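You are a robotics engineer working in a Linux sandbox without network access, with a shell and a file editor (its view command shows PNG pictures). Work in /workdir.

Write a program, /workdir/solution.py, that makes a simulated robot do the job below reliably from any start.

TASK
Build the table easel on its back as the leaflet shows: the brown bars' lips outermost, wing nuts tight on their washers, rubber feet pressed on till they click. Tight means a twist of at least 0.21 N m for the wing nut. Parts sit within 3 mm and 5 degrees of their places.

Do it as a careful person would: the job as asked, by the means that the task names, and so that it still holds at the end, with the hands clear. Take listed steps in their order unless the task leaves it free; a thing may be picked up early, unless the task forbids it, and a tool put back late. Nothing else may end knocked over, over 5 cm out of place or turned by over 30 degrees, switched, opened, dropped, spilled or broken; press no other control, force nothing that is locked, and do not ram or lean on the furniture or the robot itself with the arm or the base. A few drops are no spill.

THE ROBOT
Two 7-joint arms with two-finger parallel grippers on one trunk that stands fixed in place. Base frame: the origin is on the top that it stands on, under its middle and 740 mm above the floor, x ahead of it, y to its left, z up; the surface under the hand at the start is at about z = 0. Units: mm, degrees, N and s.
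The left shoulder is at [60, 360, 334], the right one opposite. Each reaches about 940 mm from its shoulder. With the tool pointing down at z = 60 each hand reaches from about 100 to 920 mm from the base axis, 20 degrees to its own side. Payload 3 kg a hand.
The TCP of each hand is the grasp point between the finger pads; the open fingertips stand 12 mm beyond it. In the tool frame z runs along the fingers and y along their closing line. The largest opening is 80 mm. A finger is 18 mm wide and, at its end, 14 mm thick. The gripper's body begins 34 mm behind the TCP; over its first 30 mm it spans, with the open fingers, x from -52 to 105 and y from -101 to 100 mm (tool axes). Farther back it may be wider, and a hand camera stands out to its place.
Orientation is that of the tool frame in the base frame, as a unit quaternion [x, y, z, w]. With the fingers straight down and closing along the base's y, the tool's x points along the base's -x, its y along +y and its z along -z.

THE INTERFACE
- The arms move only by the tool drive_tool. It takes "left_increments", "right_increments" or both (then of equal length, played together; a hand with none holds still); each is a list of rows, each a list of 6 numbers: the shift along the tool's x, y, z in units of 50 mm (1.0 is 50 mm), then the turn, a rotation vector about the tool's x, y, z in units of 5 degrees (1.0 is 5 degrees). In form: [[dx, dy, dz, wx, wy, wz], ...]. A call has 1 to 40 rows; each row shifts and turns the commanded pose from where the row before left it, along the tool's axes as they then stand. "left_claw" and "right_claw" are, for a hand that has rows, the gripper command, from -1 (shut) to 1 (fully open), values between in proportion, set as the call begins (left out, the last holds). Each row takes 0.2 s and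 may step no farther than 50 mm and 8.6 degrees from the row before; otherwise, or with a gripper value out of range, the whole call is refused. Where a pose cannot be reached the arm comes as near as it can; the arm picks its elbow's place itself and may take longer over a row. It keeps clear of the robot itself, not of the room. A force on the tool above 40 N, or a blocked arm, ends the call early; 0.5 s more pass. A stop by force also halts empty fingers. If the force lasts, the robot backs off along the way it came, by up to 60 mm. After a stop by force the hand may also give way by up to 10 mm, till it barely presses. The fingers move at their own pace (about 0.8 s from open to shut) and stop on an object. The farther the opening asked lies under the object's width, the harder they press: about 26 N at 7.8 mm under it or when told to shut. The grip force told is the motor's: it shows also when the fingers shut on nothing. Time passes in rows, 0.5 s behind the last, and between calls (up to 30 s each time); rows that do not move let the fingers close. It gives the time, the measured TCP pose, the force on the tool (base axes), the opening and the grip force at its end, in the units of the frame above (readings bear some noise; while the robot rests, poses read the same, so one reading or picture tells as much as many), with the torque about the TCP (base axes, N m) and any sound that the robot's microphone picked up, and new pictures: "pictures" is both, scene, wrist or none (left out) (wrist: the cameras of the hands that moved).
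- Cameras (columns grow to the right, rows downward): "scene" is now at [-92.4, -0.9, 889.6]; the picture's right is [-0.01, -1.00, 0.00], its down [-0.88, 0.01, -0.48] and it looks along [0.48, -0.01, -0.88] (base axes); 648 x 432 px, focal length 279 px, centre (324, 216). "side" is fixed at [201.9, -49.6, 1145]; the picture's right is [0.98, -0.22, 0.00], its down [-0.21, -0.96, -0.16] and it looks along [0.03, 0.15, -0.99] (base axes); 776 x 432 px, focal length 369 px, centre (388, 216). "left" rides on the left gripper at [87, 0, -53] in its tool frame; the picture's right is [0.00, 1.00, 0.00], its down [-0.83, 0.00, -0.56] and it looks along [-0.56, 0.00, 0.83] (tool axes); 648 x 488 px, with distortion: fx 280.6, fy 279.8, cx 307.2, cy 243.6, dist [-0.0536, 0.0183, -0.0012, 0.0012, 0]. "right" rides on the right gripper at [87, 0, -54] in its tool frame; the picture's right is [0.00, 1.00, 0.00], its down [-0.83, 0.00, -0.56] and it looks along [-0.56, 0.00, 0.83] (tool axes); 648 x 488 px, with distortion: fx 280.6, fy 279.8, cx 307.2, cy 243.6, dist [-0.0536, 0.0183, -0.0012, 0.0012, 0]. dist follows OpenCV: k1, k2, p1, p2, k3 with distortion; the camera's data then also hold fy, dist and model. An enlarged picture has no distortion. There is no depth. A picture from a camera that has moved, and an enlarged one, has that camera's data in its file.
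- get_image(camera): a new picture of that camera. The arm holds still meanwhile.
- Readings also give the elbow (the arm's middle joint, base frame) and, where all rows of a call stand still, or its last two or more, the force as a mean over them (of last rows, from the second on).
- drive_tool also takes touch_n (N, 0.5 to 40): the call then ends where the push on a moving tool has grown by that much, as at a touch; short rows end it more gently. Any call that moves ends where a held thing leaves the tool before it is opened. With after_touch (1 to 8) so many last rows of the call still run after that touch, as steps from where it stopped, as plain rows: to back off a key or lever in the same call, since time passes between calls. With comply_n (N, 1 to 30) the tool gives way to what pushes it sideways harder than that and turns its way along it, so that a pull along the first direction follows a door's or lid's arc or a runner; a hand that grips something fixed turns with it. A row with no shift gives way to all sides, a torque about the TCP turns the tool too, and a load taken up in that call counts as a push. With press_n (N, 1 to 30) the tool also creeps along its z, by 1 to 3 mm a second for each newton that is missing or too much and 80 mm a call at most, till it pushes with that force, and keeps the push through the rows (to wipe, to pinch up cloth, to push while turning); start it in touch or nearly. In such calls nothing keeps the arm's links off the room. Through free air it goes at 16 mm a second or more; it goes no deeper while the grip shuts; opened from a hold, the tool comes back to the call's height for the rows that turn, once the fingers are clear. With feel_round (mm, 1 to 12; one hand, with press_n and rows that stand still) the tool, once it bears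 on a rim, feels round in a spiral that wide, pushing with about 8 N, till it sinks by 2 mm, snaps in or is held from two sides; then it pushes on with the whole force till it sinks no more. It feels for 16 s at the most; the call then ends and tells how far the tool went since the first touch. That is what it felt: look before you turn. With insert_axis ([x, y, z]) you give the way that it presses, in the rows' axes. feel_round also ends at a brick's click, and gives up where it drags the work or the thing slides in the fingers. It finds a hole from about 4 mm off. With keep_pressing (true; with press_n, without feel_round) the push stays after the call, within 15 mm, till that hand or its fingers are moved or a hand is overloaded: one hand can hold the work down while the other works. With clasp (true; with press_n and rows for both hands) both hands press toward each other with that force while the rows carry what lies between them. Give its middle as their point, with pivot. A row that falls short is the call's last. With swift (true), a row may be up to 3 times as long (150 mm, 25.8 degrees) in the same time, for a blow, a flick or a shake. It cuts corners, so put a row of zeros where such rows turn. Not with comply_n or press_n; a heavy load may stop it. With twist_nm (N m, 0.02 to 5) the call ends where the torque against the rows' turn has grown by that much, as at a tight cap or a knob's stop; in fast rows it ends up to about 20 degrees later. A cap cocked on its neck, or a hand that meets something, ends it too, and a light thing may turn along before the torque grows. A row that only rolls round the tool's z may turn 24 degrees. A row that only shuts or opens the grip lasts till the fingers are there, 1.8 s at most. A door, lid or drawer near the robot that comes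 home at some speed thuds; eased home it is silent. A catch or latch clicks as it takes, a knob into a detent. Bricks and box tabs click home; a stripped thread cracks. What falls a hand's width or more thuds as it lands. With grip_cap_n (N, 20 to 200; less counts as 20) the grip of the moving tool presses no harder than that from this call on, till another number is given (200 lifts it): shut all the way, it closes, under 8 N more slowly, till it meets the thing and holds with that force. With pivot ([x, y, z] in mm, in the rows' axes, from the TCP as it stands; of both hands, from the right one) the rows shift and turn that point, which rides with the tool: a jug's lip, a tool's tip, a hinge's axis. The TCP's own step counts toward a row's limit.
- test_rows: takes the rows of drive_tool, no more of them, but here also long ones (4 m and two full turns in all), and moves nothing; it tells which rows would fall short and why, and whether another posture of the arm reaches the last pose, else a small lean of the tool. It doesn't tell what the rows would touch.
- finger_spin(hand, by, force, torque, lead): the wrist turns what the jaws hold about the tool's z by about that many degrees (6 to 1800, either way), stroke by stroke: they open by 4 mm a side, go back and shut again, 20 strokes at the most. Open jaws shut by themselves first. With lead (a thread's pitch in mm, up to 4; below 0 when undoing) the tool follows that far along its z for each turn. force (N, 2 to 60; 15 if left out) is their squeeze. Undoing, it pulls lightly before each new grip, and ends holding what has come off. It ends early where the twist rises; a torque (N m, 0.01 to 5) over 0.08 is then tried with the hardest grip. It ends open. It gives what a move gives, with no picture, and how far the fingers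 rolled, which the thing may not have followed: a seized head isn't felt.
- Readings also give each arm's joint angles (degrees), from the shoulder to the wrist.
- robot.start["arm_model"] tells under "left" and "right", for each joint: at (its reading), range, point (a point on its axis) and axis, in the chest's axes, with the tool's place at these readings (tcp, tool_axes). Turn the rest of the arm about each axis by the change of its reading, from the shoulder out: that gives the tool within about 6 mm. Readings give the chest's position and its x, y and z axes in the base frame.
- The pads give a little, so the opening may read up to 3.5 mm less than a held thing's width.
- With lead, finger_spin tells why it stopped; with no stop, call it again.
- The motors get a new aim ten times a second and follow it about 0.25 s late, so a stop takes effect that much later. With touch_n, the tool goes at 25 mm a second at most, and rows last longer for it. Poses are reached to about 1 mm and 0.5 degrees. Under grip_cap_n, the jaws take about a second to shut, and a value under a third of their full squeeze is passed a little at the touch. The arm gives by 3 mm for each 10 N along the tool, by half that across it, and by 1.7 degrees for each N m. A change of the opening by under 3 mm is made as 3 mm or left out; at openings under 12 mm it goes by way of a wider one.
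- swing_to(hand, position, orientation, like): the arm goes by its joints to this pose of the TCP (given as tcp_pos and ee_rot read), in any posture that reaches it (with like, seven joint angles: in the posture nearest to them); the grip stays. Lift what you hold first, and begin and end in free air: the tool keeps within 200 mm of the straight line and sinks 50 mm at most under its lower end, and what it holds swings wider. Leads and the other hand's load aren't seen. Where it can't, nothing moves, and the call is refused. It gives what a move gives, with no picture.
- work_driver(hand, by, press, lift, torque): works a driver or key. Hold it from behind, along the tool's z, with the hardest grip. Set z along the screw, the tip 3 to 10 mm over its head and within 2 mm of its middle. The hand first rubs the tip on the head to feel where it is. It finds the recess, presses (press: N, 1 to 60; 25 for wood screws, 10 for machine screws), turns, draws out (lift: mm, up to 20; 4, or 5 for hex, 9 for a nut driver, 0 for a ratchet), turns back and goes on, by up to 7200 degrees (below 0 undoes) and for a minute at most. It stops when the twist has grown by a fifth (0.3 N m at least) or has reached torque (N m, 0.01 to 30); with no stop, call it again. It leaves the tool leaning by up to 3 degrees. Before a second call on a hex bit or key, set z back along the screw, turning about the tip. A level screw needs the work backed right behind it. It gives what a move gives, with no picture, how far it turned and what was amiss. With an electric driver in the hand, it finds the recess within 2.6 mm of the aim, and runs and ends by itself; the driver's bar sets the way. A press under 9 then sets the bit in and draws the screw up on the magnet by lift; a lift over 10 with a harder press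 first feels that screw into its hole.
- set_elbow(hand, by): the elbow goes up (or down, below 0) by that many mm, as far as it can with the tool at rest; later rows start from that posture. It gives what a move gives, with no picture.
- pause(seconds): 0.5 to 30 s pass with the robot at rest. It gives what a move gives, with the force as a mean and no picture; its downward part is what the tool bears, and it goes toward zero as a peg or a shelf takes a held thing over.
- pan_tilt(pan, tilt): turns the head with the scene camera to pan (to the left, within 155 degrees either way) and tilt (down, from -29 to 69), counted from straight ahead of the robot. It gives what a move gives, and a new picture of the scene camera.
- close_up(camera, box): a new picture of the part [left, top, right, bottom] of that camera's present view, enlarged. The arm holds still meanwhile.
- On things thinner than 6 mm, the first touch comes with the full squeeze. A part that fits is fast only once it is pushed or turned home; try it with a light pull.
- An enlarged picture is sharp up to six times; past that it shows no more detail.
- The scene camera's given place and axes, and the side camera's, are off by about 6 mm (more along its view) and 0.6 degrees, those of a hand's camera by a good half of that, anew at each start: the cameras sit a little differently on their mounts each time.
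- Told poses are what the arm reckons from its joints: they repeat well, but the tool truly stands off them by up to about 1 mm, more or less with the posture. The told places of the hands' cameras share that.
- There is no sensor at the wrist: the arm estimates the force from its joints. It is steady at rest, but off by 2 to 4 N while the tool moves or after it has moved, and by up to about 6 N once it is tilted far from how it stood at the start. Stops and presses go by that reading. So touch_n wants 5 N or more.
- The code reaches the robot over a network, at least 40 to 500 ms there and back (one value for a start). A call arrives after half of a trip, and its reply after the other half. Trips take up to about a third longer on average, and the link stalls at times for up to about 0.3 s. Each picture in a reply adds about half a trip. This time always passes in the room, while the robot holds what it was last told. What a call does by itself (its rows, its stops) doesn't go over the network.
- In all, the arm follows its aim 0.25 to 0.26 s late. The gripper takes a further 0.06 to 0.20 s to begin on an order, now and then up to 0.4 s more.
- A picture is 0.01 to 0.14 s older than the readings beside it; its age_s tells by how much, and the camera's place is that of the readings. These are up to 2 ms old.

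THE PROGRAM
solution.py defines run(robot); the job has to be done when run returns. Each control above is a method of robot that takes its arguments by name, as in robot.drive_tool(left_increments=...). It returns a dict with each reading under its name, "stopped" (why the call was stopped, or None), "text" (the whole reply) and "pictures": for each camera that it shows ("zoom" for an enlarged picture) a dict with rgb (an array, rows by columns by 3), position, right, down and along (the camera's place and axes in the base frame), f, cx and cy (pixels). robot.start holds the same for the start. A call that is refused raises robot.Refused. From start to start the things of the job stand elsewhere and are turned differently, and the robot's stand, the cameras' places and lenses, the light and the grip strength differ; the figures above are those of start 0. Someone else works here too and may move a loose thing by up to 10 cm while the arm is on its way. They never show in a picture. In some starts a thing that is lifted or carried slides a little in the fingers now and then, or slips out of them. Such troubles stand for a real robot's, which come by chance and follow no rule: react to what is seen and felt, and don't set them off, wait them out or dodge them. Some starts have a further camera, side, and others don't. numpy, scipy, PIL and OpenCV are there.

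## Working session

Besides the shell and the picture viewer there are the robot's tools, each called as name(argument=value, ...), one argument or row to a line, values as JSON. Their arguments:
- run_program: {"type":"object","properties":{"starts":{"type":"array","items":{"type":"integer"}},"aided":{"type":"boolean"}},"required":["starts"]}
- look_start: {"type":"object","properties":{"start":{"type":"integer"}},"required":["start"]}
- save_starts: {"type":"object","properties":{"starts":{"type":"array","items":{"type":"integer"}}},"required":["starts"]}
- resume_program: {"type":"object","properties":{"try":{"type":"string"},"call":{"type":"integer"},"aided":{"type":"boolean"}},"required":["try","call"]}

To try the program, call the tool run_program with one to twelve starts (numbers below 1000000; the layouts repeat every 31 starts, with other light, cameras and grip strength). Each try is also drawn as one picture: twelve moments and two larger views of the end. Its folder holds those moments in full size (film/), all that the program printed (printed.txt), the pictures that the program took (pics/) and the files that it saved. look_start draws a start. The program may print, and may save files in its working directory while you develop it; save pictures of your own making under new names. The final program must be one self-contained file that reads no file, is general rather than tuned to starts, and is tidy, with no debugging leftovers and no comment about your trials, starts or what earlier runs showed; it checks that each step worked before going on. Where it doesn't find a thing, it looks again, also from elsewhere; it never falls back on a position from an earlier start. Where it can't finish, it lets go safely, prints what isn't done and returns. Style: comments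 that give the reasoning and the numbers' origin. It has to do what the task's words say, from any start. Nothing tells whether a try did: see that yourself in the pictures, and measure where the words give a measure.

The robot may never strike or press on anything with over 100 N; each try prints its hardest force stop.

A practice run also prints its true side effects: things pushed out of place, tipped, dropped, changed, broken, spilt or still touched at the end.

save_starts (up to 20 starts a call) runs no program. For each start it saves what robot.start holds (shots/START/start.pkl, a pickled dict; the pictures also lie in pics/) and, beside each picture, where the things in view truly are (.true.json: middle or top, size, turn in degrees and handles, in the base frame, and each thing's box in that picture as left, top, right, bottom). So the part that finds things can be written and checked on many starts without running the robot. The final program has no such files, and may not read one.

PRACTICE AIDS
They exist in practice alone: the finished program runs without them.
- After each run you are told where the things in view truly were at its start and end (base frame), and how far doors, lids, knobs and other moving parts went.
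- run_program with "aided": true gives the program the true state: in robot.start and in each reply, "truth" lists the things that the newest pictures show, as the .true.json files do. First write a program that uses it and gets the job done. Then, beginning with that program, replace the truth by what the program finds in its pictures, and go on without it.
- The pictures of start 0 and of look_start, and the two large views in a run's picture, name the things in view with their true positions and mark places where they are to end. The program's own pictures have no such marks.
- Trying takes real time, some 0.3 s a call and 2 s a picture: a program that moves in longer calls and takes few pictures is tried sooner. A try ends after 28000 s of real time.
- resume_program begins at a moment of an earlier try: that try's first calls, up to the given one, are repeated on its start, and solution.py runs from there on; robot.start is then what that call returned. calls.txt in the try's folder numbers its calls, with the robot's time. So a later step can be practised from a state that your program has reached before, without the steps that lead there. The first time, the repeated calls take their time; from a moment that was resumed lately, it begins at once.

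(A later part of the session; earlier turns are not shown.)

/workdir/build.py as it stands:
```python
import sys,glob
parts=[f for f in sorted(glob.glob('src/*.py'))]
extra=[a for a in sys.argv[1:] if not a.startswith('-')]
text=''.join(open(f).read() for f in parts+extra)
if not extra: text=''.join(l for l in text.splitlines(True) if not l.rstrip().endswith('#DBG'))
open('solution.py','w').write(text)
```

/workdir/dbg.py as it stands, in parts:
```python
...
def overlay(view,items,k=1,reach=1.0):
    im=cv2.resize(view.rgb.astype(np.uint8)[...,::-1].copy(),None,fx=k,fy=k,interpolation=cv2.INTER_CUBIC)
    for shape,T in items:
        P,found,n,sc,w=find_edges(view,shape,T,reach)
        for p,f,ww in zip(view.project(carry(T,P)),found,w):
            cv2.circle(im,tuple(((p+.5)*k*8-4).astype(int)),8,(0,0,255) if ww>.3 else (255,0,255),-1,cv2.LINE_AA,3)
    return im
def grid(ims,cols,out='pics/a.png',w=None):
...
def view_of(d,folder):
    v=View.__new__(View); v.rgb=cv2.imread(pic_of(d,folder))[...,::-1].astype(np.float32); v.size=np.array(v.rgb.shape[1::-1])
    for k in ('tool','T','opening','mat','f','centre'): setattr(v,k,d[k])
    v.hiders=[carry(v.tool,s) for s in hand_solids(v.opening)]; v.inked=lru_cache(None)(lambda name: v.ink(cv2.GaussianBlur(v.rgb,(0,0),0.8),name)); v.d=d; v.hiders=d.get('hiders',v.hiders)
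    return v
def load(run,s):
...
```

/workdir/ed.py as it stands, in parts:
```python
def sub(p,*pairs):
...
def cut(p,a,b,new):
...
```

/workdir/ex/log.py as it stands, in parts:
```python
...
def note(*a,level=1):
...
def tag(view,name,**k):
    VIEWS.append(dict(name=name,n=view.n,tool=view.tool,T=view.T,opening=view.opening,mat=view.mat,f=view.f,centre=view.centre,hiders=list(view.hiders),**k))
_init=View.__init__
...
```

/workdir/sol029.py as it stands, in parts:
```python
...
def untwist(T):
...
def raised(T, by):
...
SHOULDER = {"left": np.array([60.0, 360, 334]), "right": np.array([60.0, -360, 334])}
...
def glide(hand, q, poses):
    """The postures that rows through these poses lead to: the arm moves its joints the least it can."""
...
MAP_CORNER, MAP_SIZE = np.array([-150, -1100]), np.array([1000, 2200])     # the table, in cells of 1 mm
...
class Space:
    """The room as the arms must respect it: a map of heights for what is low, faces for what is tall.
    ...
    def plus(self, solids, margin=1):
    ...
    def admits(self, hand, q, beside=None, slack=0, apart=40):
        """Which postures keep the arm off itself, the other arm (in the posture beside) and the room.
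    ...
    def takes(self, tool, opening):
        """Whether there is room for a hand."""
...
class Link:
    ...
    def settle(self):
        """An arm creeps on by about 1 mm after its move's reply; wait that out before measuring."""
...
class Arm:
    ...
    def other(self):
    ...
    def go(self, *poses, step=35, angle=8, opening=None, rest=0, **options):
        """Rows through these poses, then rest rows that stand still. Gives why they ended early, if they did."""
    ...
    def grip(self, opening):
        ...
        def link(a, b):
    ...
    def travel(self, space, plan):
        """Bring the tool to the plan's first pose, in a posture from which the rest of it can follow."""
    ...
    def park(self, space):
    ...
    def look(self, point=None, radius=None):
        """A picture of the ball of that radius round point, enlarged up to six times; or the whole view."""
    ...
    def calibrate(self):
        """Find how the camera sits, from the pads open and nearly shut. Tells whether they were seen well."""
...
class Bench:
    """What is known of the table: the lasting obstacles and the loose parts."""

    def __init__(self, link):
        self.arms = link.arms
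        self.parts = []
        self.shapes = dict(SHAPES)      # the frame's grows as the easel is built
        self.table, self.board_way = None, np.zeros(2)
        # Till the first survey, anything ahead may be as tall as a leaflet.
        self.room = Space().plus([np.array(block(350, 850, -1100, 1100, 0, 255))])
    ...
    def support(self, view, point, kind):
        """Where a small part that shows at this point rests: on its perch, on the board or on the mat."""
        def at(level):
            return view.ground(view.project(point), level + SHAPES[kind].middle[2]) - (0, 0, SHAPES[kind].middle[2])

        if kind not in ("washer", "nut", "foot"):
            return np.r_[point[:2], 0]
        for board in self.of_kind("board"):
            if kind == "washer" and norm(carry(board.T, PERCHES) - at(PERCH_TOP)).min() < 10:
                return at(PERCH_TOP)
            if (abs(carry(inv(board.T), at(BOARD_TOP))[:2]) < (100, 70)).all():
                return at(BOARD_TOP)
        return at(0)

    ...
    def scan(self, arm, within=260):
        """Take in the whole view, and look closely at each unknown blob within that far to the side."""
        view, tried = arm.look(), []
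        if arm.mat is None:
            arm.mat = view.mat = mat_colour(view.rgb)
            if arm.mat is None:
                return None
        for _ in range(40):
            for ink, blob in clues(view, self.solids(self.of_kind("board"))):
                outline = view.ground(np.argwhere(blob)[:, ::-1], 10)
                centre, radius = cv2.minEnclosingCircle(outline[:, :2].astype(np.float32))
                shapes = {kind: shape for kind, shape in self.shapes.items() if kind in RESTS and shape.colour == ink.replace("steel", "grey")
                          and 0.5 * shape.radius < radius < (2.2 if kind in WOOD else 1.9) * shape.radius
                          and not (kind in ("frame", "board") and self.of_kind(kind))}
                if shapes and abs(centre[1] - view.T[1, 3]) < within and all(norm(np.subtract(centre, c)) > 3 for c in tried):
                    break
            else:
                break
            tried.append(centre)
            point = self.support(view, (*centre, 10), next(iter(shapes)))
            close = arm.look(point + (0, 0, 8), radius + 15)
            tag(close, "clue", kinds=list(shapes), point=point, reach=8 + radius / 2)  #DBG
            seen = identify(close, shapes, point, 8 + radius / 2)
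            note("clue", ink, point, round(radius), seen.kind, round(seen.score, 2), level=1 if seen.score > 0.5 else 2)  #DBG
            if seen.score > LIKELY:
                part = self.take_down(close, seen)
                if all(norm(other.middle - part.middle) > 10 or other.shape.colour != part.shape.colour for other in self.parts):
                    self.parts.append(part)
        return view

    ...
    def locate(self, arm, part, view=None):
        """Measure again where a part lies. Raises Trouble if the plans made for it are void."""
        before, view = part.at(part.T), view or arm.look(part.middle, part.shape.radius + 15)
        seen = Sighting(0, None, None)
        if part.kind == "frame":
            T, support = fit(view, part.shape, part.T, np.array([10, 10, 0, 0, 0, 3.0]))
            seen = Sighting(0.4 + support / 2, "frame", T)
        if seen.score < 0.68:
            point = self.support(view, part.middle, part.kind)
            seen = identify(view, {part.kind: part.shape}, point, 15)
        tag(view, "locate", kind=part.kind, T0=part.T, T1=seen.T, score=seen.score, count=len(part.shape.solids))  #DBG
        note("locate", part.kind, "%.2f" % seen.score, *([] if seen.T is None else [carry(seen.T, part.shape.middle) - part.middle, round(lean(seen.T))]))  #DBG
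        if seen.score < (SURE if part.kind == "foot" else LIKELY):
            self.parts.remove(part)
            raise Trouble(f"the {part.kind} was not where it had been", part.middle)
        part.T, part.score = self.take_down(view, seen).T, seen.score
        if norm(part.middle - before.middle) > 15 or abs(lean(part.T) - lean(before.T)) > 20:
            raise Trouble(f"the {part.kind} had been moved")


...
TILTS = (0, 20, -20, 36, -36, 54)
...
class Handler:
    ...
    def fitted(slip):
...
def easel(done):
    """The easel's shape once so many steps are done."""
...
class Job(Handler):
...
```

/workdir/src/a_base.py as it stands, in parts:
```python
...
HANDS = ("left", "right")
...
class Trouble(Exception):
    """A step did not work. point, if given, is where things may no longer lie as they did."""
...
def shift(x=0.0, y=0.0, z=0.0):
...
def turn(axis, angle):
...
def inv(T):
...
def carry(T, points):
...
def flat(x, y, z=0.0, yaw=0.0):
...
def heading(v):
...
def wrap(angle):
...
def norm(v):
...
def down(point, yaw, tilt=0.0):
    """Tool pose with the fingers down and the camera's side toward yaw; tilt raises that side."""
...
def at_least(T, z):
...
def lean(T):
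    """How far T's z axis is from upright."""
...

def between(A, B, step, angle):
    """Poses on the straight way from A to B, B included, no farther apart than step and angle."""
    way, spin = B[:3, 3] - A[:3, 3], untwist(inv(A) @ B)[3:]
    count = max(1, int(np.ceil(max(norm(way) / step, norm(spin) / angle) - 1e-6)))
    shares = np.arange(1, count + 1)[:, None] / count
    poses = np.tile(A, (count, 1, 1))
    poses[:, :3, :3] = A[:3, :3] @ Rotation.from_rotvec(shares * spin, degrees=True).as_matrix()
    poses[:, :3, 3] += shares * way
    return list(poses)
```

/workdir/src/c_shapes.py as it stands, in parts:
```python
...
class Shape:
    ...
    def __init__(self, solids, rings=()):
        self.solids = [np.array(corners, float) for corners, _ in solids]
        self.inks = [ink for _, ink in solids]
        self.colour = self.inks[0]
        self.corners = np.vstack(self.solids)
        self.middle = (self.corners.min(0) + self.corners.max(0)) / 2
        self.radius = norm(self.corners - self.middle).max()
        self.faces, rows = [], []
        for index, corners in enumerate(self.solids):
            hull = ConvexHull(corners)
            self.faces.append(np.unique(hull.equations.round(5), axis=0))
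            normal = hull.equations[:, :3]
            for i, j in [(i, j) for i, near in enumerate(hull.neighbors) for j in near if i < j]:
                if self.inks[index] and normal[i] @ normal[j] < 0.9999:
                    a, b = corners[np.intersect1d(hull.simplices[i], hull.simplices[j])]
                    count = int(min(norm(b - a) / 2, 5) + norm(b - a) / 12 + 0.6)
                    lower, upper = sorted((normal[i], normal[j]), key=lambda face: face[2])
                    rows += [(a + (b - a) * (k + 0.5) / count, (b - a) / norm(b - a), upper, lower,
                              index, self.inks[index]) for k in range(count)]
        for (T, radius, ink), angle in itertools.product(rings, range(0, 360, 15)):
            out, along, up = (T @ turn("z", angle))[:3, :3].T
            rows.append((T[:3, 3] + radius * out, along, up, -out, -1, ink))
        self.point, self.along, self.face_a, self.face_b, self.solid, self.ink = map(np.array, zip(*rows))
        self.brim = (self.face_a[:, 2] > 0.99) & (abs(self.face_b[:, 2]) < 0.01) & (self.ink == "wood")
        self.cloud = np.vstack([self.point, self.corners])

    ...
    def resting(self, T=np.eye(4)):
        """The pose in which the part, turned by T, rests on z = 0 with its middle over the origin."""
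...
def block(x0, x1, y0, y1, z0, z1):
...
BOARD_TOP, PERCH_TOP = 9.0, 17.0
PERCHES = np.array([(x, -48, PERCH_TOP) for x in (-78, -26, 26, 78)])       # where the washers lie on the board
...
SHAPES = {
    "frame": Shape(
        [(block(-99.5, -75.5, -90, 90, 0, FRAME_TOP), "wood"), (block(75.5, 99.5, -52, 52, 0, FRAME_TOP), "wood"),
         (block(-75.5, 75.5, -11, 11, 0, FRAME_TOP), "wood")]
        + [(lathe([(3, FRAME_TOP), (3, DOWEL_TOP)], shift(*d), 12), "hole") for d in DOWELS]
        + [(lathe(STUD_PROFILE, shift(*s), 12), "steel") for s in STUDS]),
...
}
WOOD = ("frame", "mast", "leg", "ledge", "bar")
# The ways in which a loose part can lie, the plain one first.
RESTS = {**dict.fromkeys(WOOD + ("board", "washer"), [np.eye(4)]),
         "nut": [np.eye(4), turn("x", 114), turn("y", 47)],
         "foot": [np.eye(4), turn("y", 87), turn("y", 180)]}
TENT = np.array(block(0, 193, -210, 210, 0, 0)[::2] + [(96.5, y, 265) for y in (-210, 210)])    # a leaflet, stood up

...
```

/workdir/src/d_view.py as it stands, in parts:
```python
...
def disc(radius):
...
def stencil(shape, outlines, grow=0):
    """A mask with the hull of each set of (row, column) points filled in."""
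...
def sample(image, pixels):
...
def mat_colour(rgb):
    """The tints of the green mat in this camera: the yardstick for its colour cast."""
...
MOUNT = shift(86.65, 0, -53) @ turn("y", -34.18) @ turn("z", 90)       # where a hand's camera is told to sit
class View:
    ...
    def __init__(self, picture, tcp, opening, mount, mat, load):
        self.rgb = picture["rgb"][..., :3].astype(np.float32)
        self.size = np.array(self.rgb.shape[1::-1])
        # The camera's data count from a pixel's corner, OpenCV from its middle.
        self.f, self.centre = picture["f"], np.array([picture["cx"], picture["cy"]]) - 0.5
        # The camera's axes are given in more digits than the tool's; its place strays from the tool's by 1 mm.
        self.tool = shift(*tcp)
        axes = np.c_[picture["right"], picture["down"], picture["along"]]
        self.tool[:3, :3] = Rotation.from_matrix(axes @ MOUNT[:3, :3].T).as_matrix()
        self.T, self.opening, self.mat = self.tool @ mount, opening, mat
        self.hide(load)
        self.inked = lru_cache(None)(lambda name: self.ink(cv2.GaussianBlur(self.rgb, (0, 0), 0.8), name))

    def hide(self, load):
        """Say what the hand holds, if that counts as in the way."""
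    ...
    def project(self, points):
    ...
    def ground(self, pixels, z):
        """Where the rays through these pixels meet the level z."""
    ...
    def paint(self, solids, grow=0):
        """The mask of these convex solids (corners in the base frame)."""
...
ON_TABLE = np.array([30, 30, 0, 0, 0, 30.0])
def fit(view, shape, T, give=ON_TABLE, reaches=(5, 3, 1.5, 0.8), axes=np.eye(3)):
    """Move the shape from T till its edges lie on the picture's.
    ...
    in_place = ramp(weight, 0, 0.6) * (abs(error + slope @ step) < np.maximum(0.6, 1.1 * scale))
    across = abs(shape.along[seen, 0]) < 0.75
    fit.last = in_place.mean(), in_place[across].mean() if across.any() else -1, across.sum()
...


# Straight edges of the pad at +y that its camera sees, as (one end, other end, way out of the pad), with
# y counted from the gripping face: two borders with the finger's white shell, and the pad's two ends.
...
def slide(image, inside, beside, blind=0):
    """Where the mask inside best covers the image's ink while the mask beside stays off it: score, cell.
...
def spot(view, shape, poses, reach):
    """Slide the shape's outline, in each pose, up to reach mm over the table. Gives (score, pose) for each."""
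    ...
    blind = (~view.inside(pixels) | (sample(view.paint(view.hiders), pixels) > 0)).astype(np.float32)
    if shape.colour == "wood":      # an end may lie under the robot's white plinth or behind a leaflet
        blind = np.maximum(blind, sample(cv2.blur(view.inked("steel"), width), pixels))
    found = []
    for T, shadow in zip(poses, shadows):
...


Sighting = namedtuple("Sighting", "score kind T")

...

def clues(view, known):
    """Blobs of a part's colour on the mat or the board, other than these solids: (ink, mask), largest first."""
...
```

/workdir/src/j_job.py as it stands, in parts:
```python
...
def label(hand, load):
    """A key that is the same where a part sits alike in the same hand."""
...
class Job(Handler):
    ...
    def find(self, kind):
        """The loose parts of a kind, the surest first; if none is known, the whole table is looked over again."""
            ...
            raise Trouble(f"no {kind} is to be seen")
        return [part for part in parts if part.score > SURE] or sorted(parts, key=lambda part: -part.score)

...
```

```bash
cd /workdir && cat ed.py && sed -i 's/P,found,n,sc,w=find_edges(view,shape,T,reach)$/P,found,n,sc,w=find_edges(view,shape,T,reach); P=shape.point[P]/' dbg.py && sed -i "s/v.d=d; v.hiders=d.get('hiders',v.hiders)/v.d=d; v.hiders=d.get('hiders',v.hiders); v.known=d.get('known',[]); v.blob=d.get('blob')/" dbg.py && sed -i 's/hiders=list(view.hiders),/hiders=list(view.hiders),known=view.known,blob=view.blob,/' ex/log.py && python - <<'E'
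from ed import *
sub('c_shapes.py','''RESTS = {**dict.fromkeys(WOOD + ("board", "washer"), [np.eye(4)]),
''','''RESTS = {**dict.fromkeys(("frame", "board", "washer"), [np.eye(4)]),
         **dict.fromkeys(("mast", "leg"), [np.eye(4), turn("x", 90)]),
         "ledge": [turn("x", roll) for roll in (0, -90, 90, 129)], "bar": [turn("x", roll) for roll in (0, -90, 90, 143)],
''','''WOOD = ("frame", "mast", "leg", "ledge", "bar")
''','''STICKS = ("mast", "leg", "ledge", "bar")
WOOD = ("frame",) + STICKS
KIT = {"frame": 1, "board": 1, "mast": 1, "leg": 2, "ledge": 1, "bar": 1, "washer": 4, "nut": 4, "foot": 2}
''','''        self.radius = norm(self.corners - self.middle).max()
''','''        self.radius = norm(self.corners - self.middle).max()
        self.slender = np.ptp(self.corners[:, 0]) > 4 * np.ptp(self.corners[:, 1])
''')
cut('d_view.py','    across = abs(shape.along[seen, 0]) < 0.75','# Straight edges of the pad','''    # A stick's long sides fit wherever it is along its length, so its ends and holes have to fit as well.
    across = shape.slender & (abs(shape.along[seen, 0]) < 0.75)
    return T, float(min(in_place.mean(), in_place[across].mean() + 0.15 if across.sum() > 5 else 1))


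''')
sub('d_view.py','''        self.hide(load)
''','''        self.hide(load)
        self.known, self.blob = [], None    # what else is known to lie there; points on the table that outline what is sought
''','''    if shape.colour == "wood":      # an end may lie under the robot's white plinth or behind a leaflet
        blind = np.maximum(blind, sample(cv2.blur(view.inked("steel"), width), pixels))
''','''    if shape.colour == "wood":      # an end may lie under the robot's white plinth, behind a leaflet or on other wood
        blind = np.maximum(blind, sample(np.maximum(cv2.blur(view.inked("steel"), width), view.paint(view.known)), pixels))
    if view.blob is not None:       # a neighbour of the same colour counts for less
        image *= 0.55 + 0.45 * stencil(image.shape, [(view.blob[:, :2] - grid[0, 0, :2]) / cell], 4 / cell)
''')
cut('d_view.py','Sighting = namedtuple','def clues(','''def bedded(shape, T, beds):
    """A stick's pose once it has settled on the map of heights beds, where its middle is lowest."""
    way = flat(*carry(T, shape.middle)[:2], 0, heading(T[:, 0]))
    x = np.linspace(-1, 1, 60) * (shape.radius - 8)
    under = beds.height(carry(way, np.outer(x, (1, 0, 0))))
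    rise, pitch = min(((under + np.tan(np.radians(pitch)) * x).max() + abs(pitch) / 100, pitch) for pitch in np.arange(-20, 20.1, 0.5))
    return way @ shift(z=rise) @ turn("y", pitch) @ shape.resting(turn("x", roll_of(T)))


def refine(view, shape, T, give):
    """As fit, from a rough pose; a stick is tried from three places along its length, and may lean if it is off the mat."""
    size = min(shape.radius / 8, 5)
    if shape.slender and carry(T, shape.middle)[2] > carry(shape.resting(turn("x", roll_of(T))), shape.middle)[2] + 1:
        give = give + (0, 0, 2, 1, 1, 0)
    return max((fit(view, shape, T @ shift(x), give, (size, size * 0.6, size * 0.4, 0.7))
                for x in ((0, -6, 6) if shape.slender else (0,))), key=lambda fitted: fitted[1])


Sighting = namedtuple("Sighting", "score kind T")


def identify(view, shapes, point, reach, beds):
    """Which of the shapes (by kind) best explains the picture near point (on what it rests on), and how it lies.

    The score is 1 for a flawless match.
    """
    best = Sighting(0, None, None)
    for rank, (kind, shape) in itertools.product(range(4), shapes.items()):
        if rank >= len(RESTS[kind]) or (rank and kind in WOOD and best.score > 0.76):
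            continue
        rest = shape.resting(RESTS[kind][rank])
        round_ = kind in ("washer", "foot") and lean(rest) % 180 < 1
        yaws = np.arange(0, 360, 360 if round_ else 3 if shape.radius > 40 else 10)
        found = spot(view, shape, [flat(*point, yaw) @ rest for yaw in yaws], reach)
        scores = np.array([score for score, _ in found])
        # Many parts have nearly the same outline end for end; their edges and holes decide.
        for index in {scores.argmax(), (scores - (abs(wrap(yaws - yaws[scores.argmax()])) < 150)).argmax()}:
            outline, T = found[index]
            if outline > max(0.35, 2 * best.score - 1):
                for _ in range(2 * shape.slender):
                    if abs(bedded(shape, T, beds) - T).max() > 0.5:
                        outline, T = spot(view, shape, [bedded(shape, T, beds)], 20)[0]
                T, support = refine(view, shape, T, ON_TABLE * (1, 1, 1, 1, 1, not round_))
                note("   try", kind, round(lean(rest)), "%.2f %.2f" % (outline, support), level=2)  #DBG
                best = max(best, Sighting((outline + support) / 2, kind, T), key=lambda s: s.score)
    return best


''')
sub('a_base.py','''def between(''','''def roll_of(T):
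    """How far T is turned from upright about its own x."""
    return np.degrees(np.arctan2(T[2, 1], T[2, 2]))


def between(''')
sub('c_shapes.py','[(96.5, y, 265) for y in (-210, 210)]','[(130, y, 265) for y in (-210, 210)]')
E
cat > src/g_bench.py <<'E'


# ---------------------------------------------------------------- what lies where

# Each hand surveys from 400 mm up, over the leaflets. Tilted by 27 degrees at x = 380, its camera sees the table
# from the robot's plinths to the wall; the second row of stations is for what the fingers or a leaflet hid.
STATIONS = [(380, {"left": (560, 330, 100), "right": (-130, -360, -590, -800)}),
            (540, {"right": (-245, -475, -705, -15), "left": (215, 445)})]
LIKELY = 0.55       # a lower score is not taken for a part
CELL = 4
GRID = np.dstack([*np.indices(MAP_SIZE // CELL), np.zeros(MAP_SIZE // CELL)]) * CELL + (*MAP_CORNER + CELL / 2, 0)


def footprint(solids, grow=0, size=GRID.shape[:2]):
    return stencil(size, [(corners[:, :2] - MAP_CORNER) / CELL - 0.5 for corners in solids], grow)


def chart(mat, parts):
    """The lasting obstacles, and the mask of the table, from the cells where the mat and where parts were seen."""
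    labels, _ = ndimage.label(cv2.morphologyEx(mat, cv2.MORPH_OPEN, disc(4)))
    wide = np.isin(labels, 1 + np.flatnonzero(np.bincount(labels.ravel())[1:] > 1500))
    table = stencil(mat.shape, [np.argwhere(wide)])
    far, left = GRID[table > 0].max(0)[:2]
    tall = [np.array([(-1, 0, 0, far - 15)]), np.array([(0, -1, 0, left)])]     # the walls, with their switches

    # A leaflet is a rectangle without mat that has mat before it and beside it.
    covered, size = 1 - mat, (120, 150)
    origin = shift(*MAP_CORNER + (35 * CELL, 75 * CELL))
    for _ in range(3):
        found = []
        for yaw in range(-30, 31, 2):
            T = origin @ turn("z", yaw)
            inside = footprint([carry(T, TENT)], size=size)
            beside = footprint([carry(T, block(-14, 90, -224, 224, 0, 0))], size=size) > inside
            score, at = slide(np.pad(covered, ((0, 0), (0, 75)), constant_values=1), inside, beside)
            found.append((score, shift(*at * CELL) @ T))
        score, T = max(found, key=lambda find: find[0])
        note("tent", round(score, 2), T[:2, 3], heading(T[:, 0]))  #DBG
        if score < 0.68:
            break
        tall.append(ConvexHull(carry(T, TENT)).equations)
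        covered[footprint([carry(T, TENT)], 3) > 0] = 0
    # Whatever else hides the mat is taken to be about as high as it is wide.
    clutter = covered & cv2.erode(table, disc(2)) & ~parts
    heights = np.zeros(mat.shape, np.uint8)
    for radius, height in ((0, 22), (4, 60), (7, 150), (23, 255)):
        heights[cv2.dilate(cv2.erode(clutter, disc(radius)), disc(1.4 * radius + 1)) > 0] = height
    return Space(heights.repeat(CELL, 0).repeat(CELL, 1), tall), table.repeat(CELL, 0).repeat(CELL, 1)


class Part:
    def __init__(self, kind, shape, T, score=1.0):
        self.kind, self.shape, self.T, self.score = kind, shape, T, score

    def at(self, T):
        return Part(self.kind, self.shape, T, self.score)

    @property
    def middle(self):
        return carry(self.T, self.shape.middle)

    @property
    def solids(self):
        return self.shape.at(self.T)

    @property
    def sure(self):
        """True parts score from 0.78, shiny ones from 0.68; a black paint pan scores up to 0.72 as a foot."""
        return self.score > (0.66 if self.kind in ("washer", "nut") else 0.76)


class Bench:
    """What is known of the table: the lasting obstacles and the loose parts."""

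    def __init__(self, link):
        self.arms = link.arms
        self.parts, self.kit = [], dict(KIT)    # kit counts what should lie about
        self.shapes = dict(SHAPES)              # the frame's grows as the easel is built
        self.table, self.board_way = None, np.zeros(2)
        self.mat_seen, self.parts_seen = np.zeros((2, *GRID.shape[:2]), np.uint8)
        # Till the first survey, anything ahead may be as tall as a leaflet.
        self.room = Space().plus([np.array(block(350, 850, -1100, 1100, 0, 255))])

    def of_kind(self, kind):
        return [part for part in self.parts if part.kind == kind]

    def lacks(self, kind):
        return sum(part.sure for part in self.of_kind(kind)) < self.kit.get(kind, 0)

    def solids(self, without=()):
        return [solid for part in self.parts if part not in without for solid in part.solids]

    def space(self, *without):
        return self.room.plus(self.solids(without))

    def on_table(self, points):
        cells = np.clip((points[:, :2] - MAP_CORNER).astype(int), 0, MAP_SIZE - 1)
        return self.table[cells[:, 0], cells[:, 1]].all()

    def support(self, view, point, kind):
        """Where a small part that shows at this point rests: on its perch, on the board or on the mat."""
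        def at(level):
            return view.ground(view.project(point), level + SHAPES[kind].middle[2]) - (0, 0, SHAPES[kind].middle[2])

        if kind not in ("washer", "nut", "foot"):
            return np.r_[point[:2], 0]
        for board in self.of_kind("board"):
            if kind == "washer" and norm(carry(board.T, PERCHES) - at(PERCH_TOP)).min() < 10:
                return at(PERCH_TOP)
            if (abs(carry(inv(board.T), at(BOARD_TOP))[:2]) < (100, 70)).all():
                return at(BOARD_TOP)
        return at(0)

    def make_out(self, view, shapes, point, reach, others):
        """The Part of one of these shapes that a close view shows near point, among the other parts; or None."""
        view.known = [solid for part in others if part.kind in WOOD for solid in part.solids]
        beds = Space().plus([solid for part in others for solid, ink in zip(part.solids, part.shape.inks) if ink in ("wood", "board")], 0)
        seen = identify(view, shapes, self.support(view, point, next(iter(shapes))), reach, beds)
        tag(view, "clue", kinds=list(shapes), point=point, reach=reach, kind=seen.kind, T0=seen.T, T1=seen.T, score=seen.score, count=len(self.shapes["frame"].solids))  #DBG
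        note("seen", list(shapes), np.round(point), round(reach), seen.kind, round(seen.score, 2), *([] if seen.T is None else [round(lean(seen.T))]), level=1 if seen.score > 0.4 else 2)  #DBG
        if seen.score < LIKELY:
            return None
        T = seen.T
        if seen.kind == "board":
            # The board's outline is the same end for end; the washers show on which side the perches are.
            def washers(T):
                spots = carry(T, PERCHES[:, None] + [(6, 0, 1.6), (-6, 0, 1.6)])
                return sample(view.inked("grey"), view.project(spots)).sum() + 0.3 * T[:2, 0] @ self.board_way
            T = max((T, T @ turn("z", 180)), key=washers)
            self.board_way = T[:2, 0]
        elif seen.kind == "washer":
            T = flat(*T[:3, 3], heading(self.board_way))
        return Part(seen.kind, self.shapes[seen.kind], T, seen.score)

    def candidates(self, ink, radius, least):
        """The shapes, by kind, that a blob of this ink and radius may show at least this share of."""
        return {kind: shape for kind, shape in self.shapes.items()
                if shape.colour == ink.replace("steel", "grey") and (self.lacks(kind) or kind == "foot")
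                and (least if kind in STICKS else 0.45) < radius / shape.radius < (2.2 if kind in WOOD else 1.9)}

    def scan(self, arm, within, least):
        """Take in the whole view, and look closely at each unknown blob within that far to the side."""
        view, tried = arm.look(), []
        if arm.mat is None:
            arm.mat = view.mat = mat_colour(view.rgb)
            if arm.mat is None:
                return
        tag(view, "station")  #DBG
        for _ in range(40):
            sure = [part for part in self.parts if part.sure]
            for ink, blob in clues(view, [solid for part in sure if part.kind != "board" for solid in part.solids]):
                outline = view.ground(np.argwhere(blob)[:, ::-1], 10)
                centre, radius = cv2.minEnclosingCircle(outline[:, :2].astype(np.float32))
                shapes = self.candidates(ink, radius, least)
                if shapes and abs(centre[1] - view.T[1, 3]) < within and all(norm(np.subtract(centre, c)) > 3 for c in tried):
                    break
            else:
                break
            tried.append(centre)
            unseen = max(max(shape.radius for shape in shapes.values()) - radius, 0)
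            close = arm.look((*centre, 10), radius + 15 + unseen)
            close.blob = outline
            part = self.make_out(close, shapes, (*centre, 10), 8 + max(radius / 2, unseen), sure)
            if part:
                rivals = [other for other in self.parts if other.shape.colour == part.shape.colour
                          and norm(other.middle - part.middle) < max(10, 0 if other.sure else part.shape.radius / 3)]
                if all(part.score > other.score for other in rivals):
                    self.parts = [other for other in self.parts if other not in rivals] + [part]
        pixels = view.project(GRID)
        green = cv2.erode(view.inked("mat") * (1 - view.paint(view.hiders, 4)), disc(1))
        self.mat_seen |= (sample(green, pixels) > 0.5) & view.inside(pixels)
        self.parts_seen |= footprint([solid for part in self.parts if part.sure for solid in part.solids], 4)

    def survey(self):
        """Look over the whole table afresh, till the kit is complete."""
        space = self.space()
        self.parts, self.mat_seen[:], self.parts_seen[:] = [], 0, 0
        for arm in self.arms.values():
            arm.go(at_least(arm.aim, 400))
        for row, (x, stations) in enumerate(STATIONS):
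            for hand, y in [(hand, y) for hand in stations for y in stations[hand]]:
                # Stations at the right end are left out where no mat has been seen so far out.
                on_table = y > -500 or self.mat_seen[GRID[..., 1] < y + 100].sum() > 100
                plan = on_table and (row == 0 or any(map(self.lacks, KIT))) and space.plan(hand, [down((x, y, 400), 180, 27)])
                if plan:
                    arm = self.arms[hand]
                    arm.travel(space, plan)
                    if arm.mount is MOUNT:
                        arm.calibrate()
                    self.scan(arm, 260, 0.25 if row else 0.5)
            self.room, self.table = chart(self.mat_seen, self.parts_seen | footprint(self.solids(), 4))
            space = self.space()
            if not any(map(self.lacks, KIT)):
                break

    def search(self, point):
        """Look again at everything within 150 mm of this point from above, with an empty hand, and from elsewhere if need be."""
        space, counts = self.space(), [len(self.of_kind(kind)) for kind in KIT]
        hands = sorted((hand for hand in HANDS if self.arms[hand].load is None), key=lambda hand: norm(SHOULDER[hand] - point))
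        stale = [part for part in self.parts if norm((part.middle - point)[:2]) < 150]
        for ahead, aside in ((60, 0), (130, 110), (130, -110)):
            poses = [down((x, point[1] + aside, z), 180, 27) for z in (260, 330, 400) for x in (point[0] + ahead, 380)]
            plan = next(filter(None, (space.plan(hand, [T]) for T in poses for hand in hands)), None)
            if plan:
                arm = self.arms[plan.hand]
                arm.travel(space, plan)
                arm.grip(80)
                self.parts = [part for part in self.parts if part not in stale]
                self.scan(arm, 400, 0.25)
                if not any(self.lacks(kind) for kind in KIT if kind not in [arm.load.kind for arm in self.arms.values() if arm.load]):
                    break
        self.room, self.table = chart(self.mat_seen, self.parts_seen | footprint(self.solids(), 4))

    def locate(self, arm, part, view=None):
        """Measure again where a part lies. Raises Trouble if the plans made for it are void."""
        before, view = part.at(part.T), view or arm.look(part.middle, part.shape.radius + 15)
        seen = None
        if part.kind in WOOD:
            T, support = refine(view, part.shape, part.T, np.array([10, 10, 0, 0, 0, 3.0]))
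            seen = Part(part.kind, part.shape, T, max(part.score, 0.8)) if support > (0.56 if part.kind == "frame" else 0.7) else None
            tag(view, "locate", kind=part.kind, T0=part.T, T1=T, score=support, count=len(part.shape.solids))  #DBG
            note("locate", part.kind, "%.2f" % support, carry(T, part.shape.middle) - part.middle)  #DBG
        others = [other for other in self.parts if other is not part and other.sure]
        seen = seen or self.make_out(view, {part.kind: part.shape}, part.middle, 15, others)
        if not seen or (part.kind == "foot" and not seen.sure):
            self.parts.remove(part)
            raise Trouble(f"the {part.kind} was not where it had been", part.middle)
        part.T, part.score = seen.T, seen.score
        if norm(part.middle - before.middle) > 15 or abs(lean(part.T) - lean(before.T)) > 20:
            raise Trouble(f"the {part.kind} had been moved")
E
sed -i 's/        space, counts = self.space(), \[len(self.of_kind(kind)) for kind in KIT\]/        space = self.space()/' src/g_bench.py
sed -i 's/if part.score > SURE\] or/if part.sure] or/' src/j_job.py
cat > t19.py <<'E'
import dbg
from dbg import *
dbg.LEVEL=2
c=load(29,136)
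for n in (141,164):
    d=[d for d in c['views'] if d['n']==n][0]; v=view_of(d,c['folder'])
    b=Bench.__new__(Bench); b.parts=[]; b.shapes=dict(SHAPES,frame=easel(2)); t=time.time()
    f=b.make_out(v,{'frame':easel(2)},d['point'],d['reach'],[])
    e=[d for d in c['views'] if d['n']==n+1][0]
    p=b.make_out(v,{k:SHAPES[k] for k in ('leg','ledge','bar')},e['point'],60,[f]); print(time.time()-t,p.middle,heading(p.T[:,0]),p.T[2,0],roll_of(p.T))
cv2.imwrite('pics/a.png',overlay(v,[(p.shape,p.T)]))
E
python t19.py
```

```text
def sub(p,*pairs):
    p='src/'+p if '/' not in p else p
    s=open(p).read()
    for a,b in zip(pairs[::2],pairs[1::2]):
        assert s.count(a)==1,(p,a,s.count(a)); s=s.replace(a,b)
    open(p,'w').write(s)
def cut(p,a,b,new):
    p='src/'+p if '/' not in p else p
    s=open(p).read(); assert s.count(a)==1,(a,s.count(a)); i=s.index(a); j=s.index(b,i) if b else len(s); open(p,'w').write(s[:i]+new+s[j:])
   try frame 0 0.81 0.88
seen ['frame'] [261.  52.   0.] 101 frame 0.84 0
   try leg 0 0.66 0.26
   try leg 0 0.64 0.24
   try ledge 0 0.54 0.32
   try ledge 0 0.55 0.25
   try bar 0 0.54 0.14
   try bar 0 0.55 0.10
   try leg 90 0.77 0.69
   try leg 90 0.76 0.75
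   try bar 90 0.68 0.60
   try bar 90 0.70 0.51
   try bar 90 0.69 0.51
   try bar 90 0.67 0.57
   try bar 143 0.54 0.38
seen ['leg', 'ledge', 'bar'] [251. 107.   0.] 60 leg 0.76 92
2.9054317474365234 [302.44  98.07  20.14] -13.323121819046307 0.07703932427334974 92.31214609918963
   try frame 0 0.84 0.87
seen ['frame'] [259.  40.   0.] 99 frame 0.85 0
   try leg 0 0.65 0.20
   try leg 0 0.64 0.35
   try ledge 0 0.54 0.20
   try ledge 0 0.55 0.25
   try bar 0 0.54 0.21
   try bar 0 0.55 0.30
   try leg 90 0.75 0.71
   try leg 90 0.77 0.77
seen ['leg', 'ledge', 'bar'] [251. 105.   0.] 60 leg 0.77 92
1.3281233310699463 [303.83  97.01  21.22] -13.320201725950508 0.07203280634981757 92.3827993913979
```

```bash
cd /workdir && cat > ex/sv2.py <<'E'
def main(robot):
    job=Job(robot); b=job.bench; b.survey(); link=job.arms['left'].link
    note('RESULT',{k:[round(p.score,2) for p in b.of_kind(k)] for k in KIT},'lacks',[k for k in KIT if b.lacks(k)])
    rng=np.random.default_rng(int(abs(robot.start['right_tcp_pos'][1])*10)); out=STATE['extra']['probes']=[]; space=b.space()
    def probe(arm,mid,goal):
        poses=between(arm.aim,mid,50,8.5); poses=poses if len(poses)<17 else None
        if poses is None: return
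        n=len(poses); d=goal-mid[:3,3]; poses+=[shift(*d*k/(40-n))@mid for k in range(1,41-n)]
        if not Space().admits(arm.hand,glide(arm.hand,arm.q,poses[:n+2]),arm.other.q).all(): return
        rows=np.array([untwist(inv(A)@B) for A,B in zip([arm.aim]+poses,poses)])/(50,50,50,5,5,5)
        try: r=robot.test_rows(**{arm.hand+'_increments':rows.round(6).tolist()})
        except robot.Refused as e: return
        out.append((arm.hand,arm.q,arm.other.q,poses,r['text'][:600])); return True
    for hand in HANDS:
        arm=job.arms[hand]; s=SHOULDER[hand]; side=np.sign(s[1])
        for k in range(3):
            try:
                bearing=rng.uniform(-65,50)*side; yaw=rng.uniform(0,360)
                at=lambda r,z,be: np.r_[s[:2]+r*np.array([np.cos(np.radians(be)),np.sin(np.radians(be))]),z]
                plan=next(filter(None,(space.plan(hand,[down(at(300,130,bearing),yaw+j)]) for j in range(0,360,60))),None)
                if not plan or not space.takes(raised(plan.poses[0],-20),80): continue
                arm.travel(space,plan); link.settle(); y0=heading(arm.aim[:,1])+90; n=0
                for j in range(60):
                    be=bearing+rng.uniform(-25,25); z=rng.uniform(14,70); T=down(at(300,z,be),y0+rng.uniform(-80,80),rng.choice(TILTS))
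                    goal=at(60,z,be) if j%3 else np.array([20,0,z]) if abs(be+50*side)<30 else at(60,z,be)
                    n+=bool(probe(arm,T,goal))
                    if n==12: break
            except Trouble as t: note('TROUBLE',t)
    # arm against arm
    for k in range(3):
        try:
            h=job.arms[HANDS[k%2]]; arm=h.other; side=np.sign(SHOULDER[h.hand][1]); c=np.array([rng.uniform(250,350),rng.uniform(-60,60),130])
            arm.park(space)
            p1=next(filter(None,(space.plan(h.hand,[down(c+(0,60*side,0),rng.uniform(0,360),rng.choice(TILTS))]) for j in range(9))),None)
            h.travel(space,p1); h.anchored=True
            p2=next(filter(None,(space.plan(arm.hand,[down(c+(0,-290*side,0),rng.uniform(0,360))],beside=h.q) for j in range(9))),None)
            arm.travel(space,p2); link.settle(); y0=heading(arm.aim[:,1])+90; n=0
            for j in range(50):
                T=down(arm.aim[:3,3]+rng.uniform(-1,1,3)*(90,30,20)+(0,0,rng.choice([0,0,100])),y0+rng.uniform(-80,80),rng.choice(TILTS))
                n+=bool(probe(arm,T,np.r_[c[0]+rng.uniform(-80,80),c[1]+40*side,T[2,3]]))
                if n==12: break
            h.anchored=False
        except (Trouble,AttributeError) as t: note('TROUBLE',t); h.anchored=False
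E
python build.py ex/log.py ex/sv2.py && python -c "import solution"
```

```text
(no output)
```

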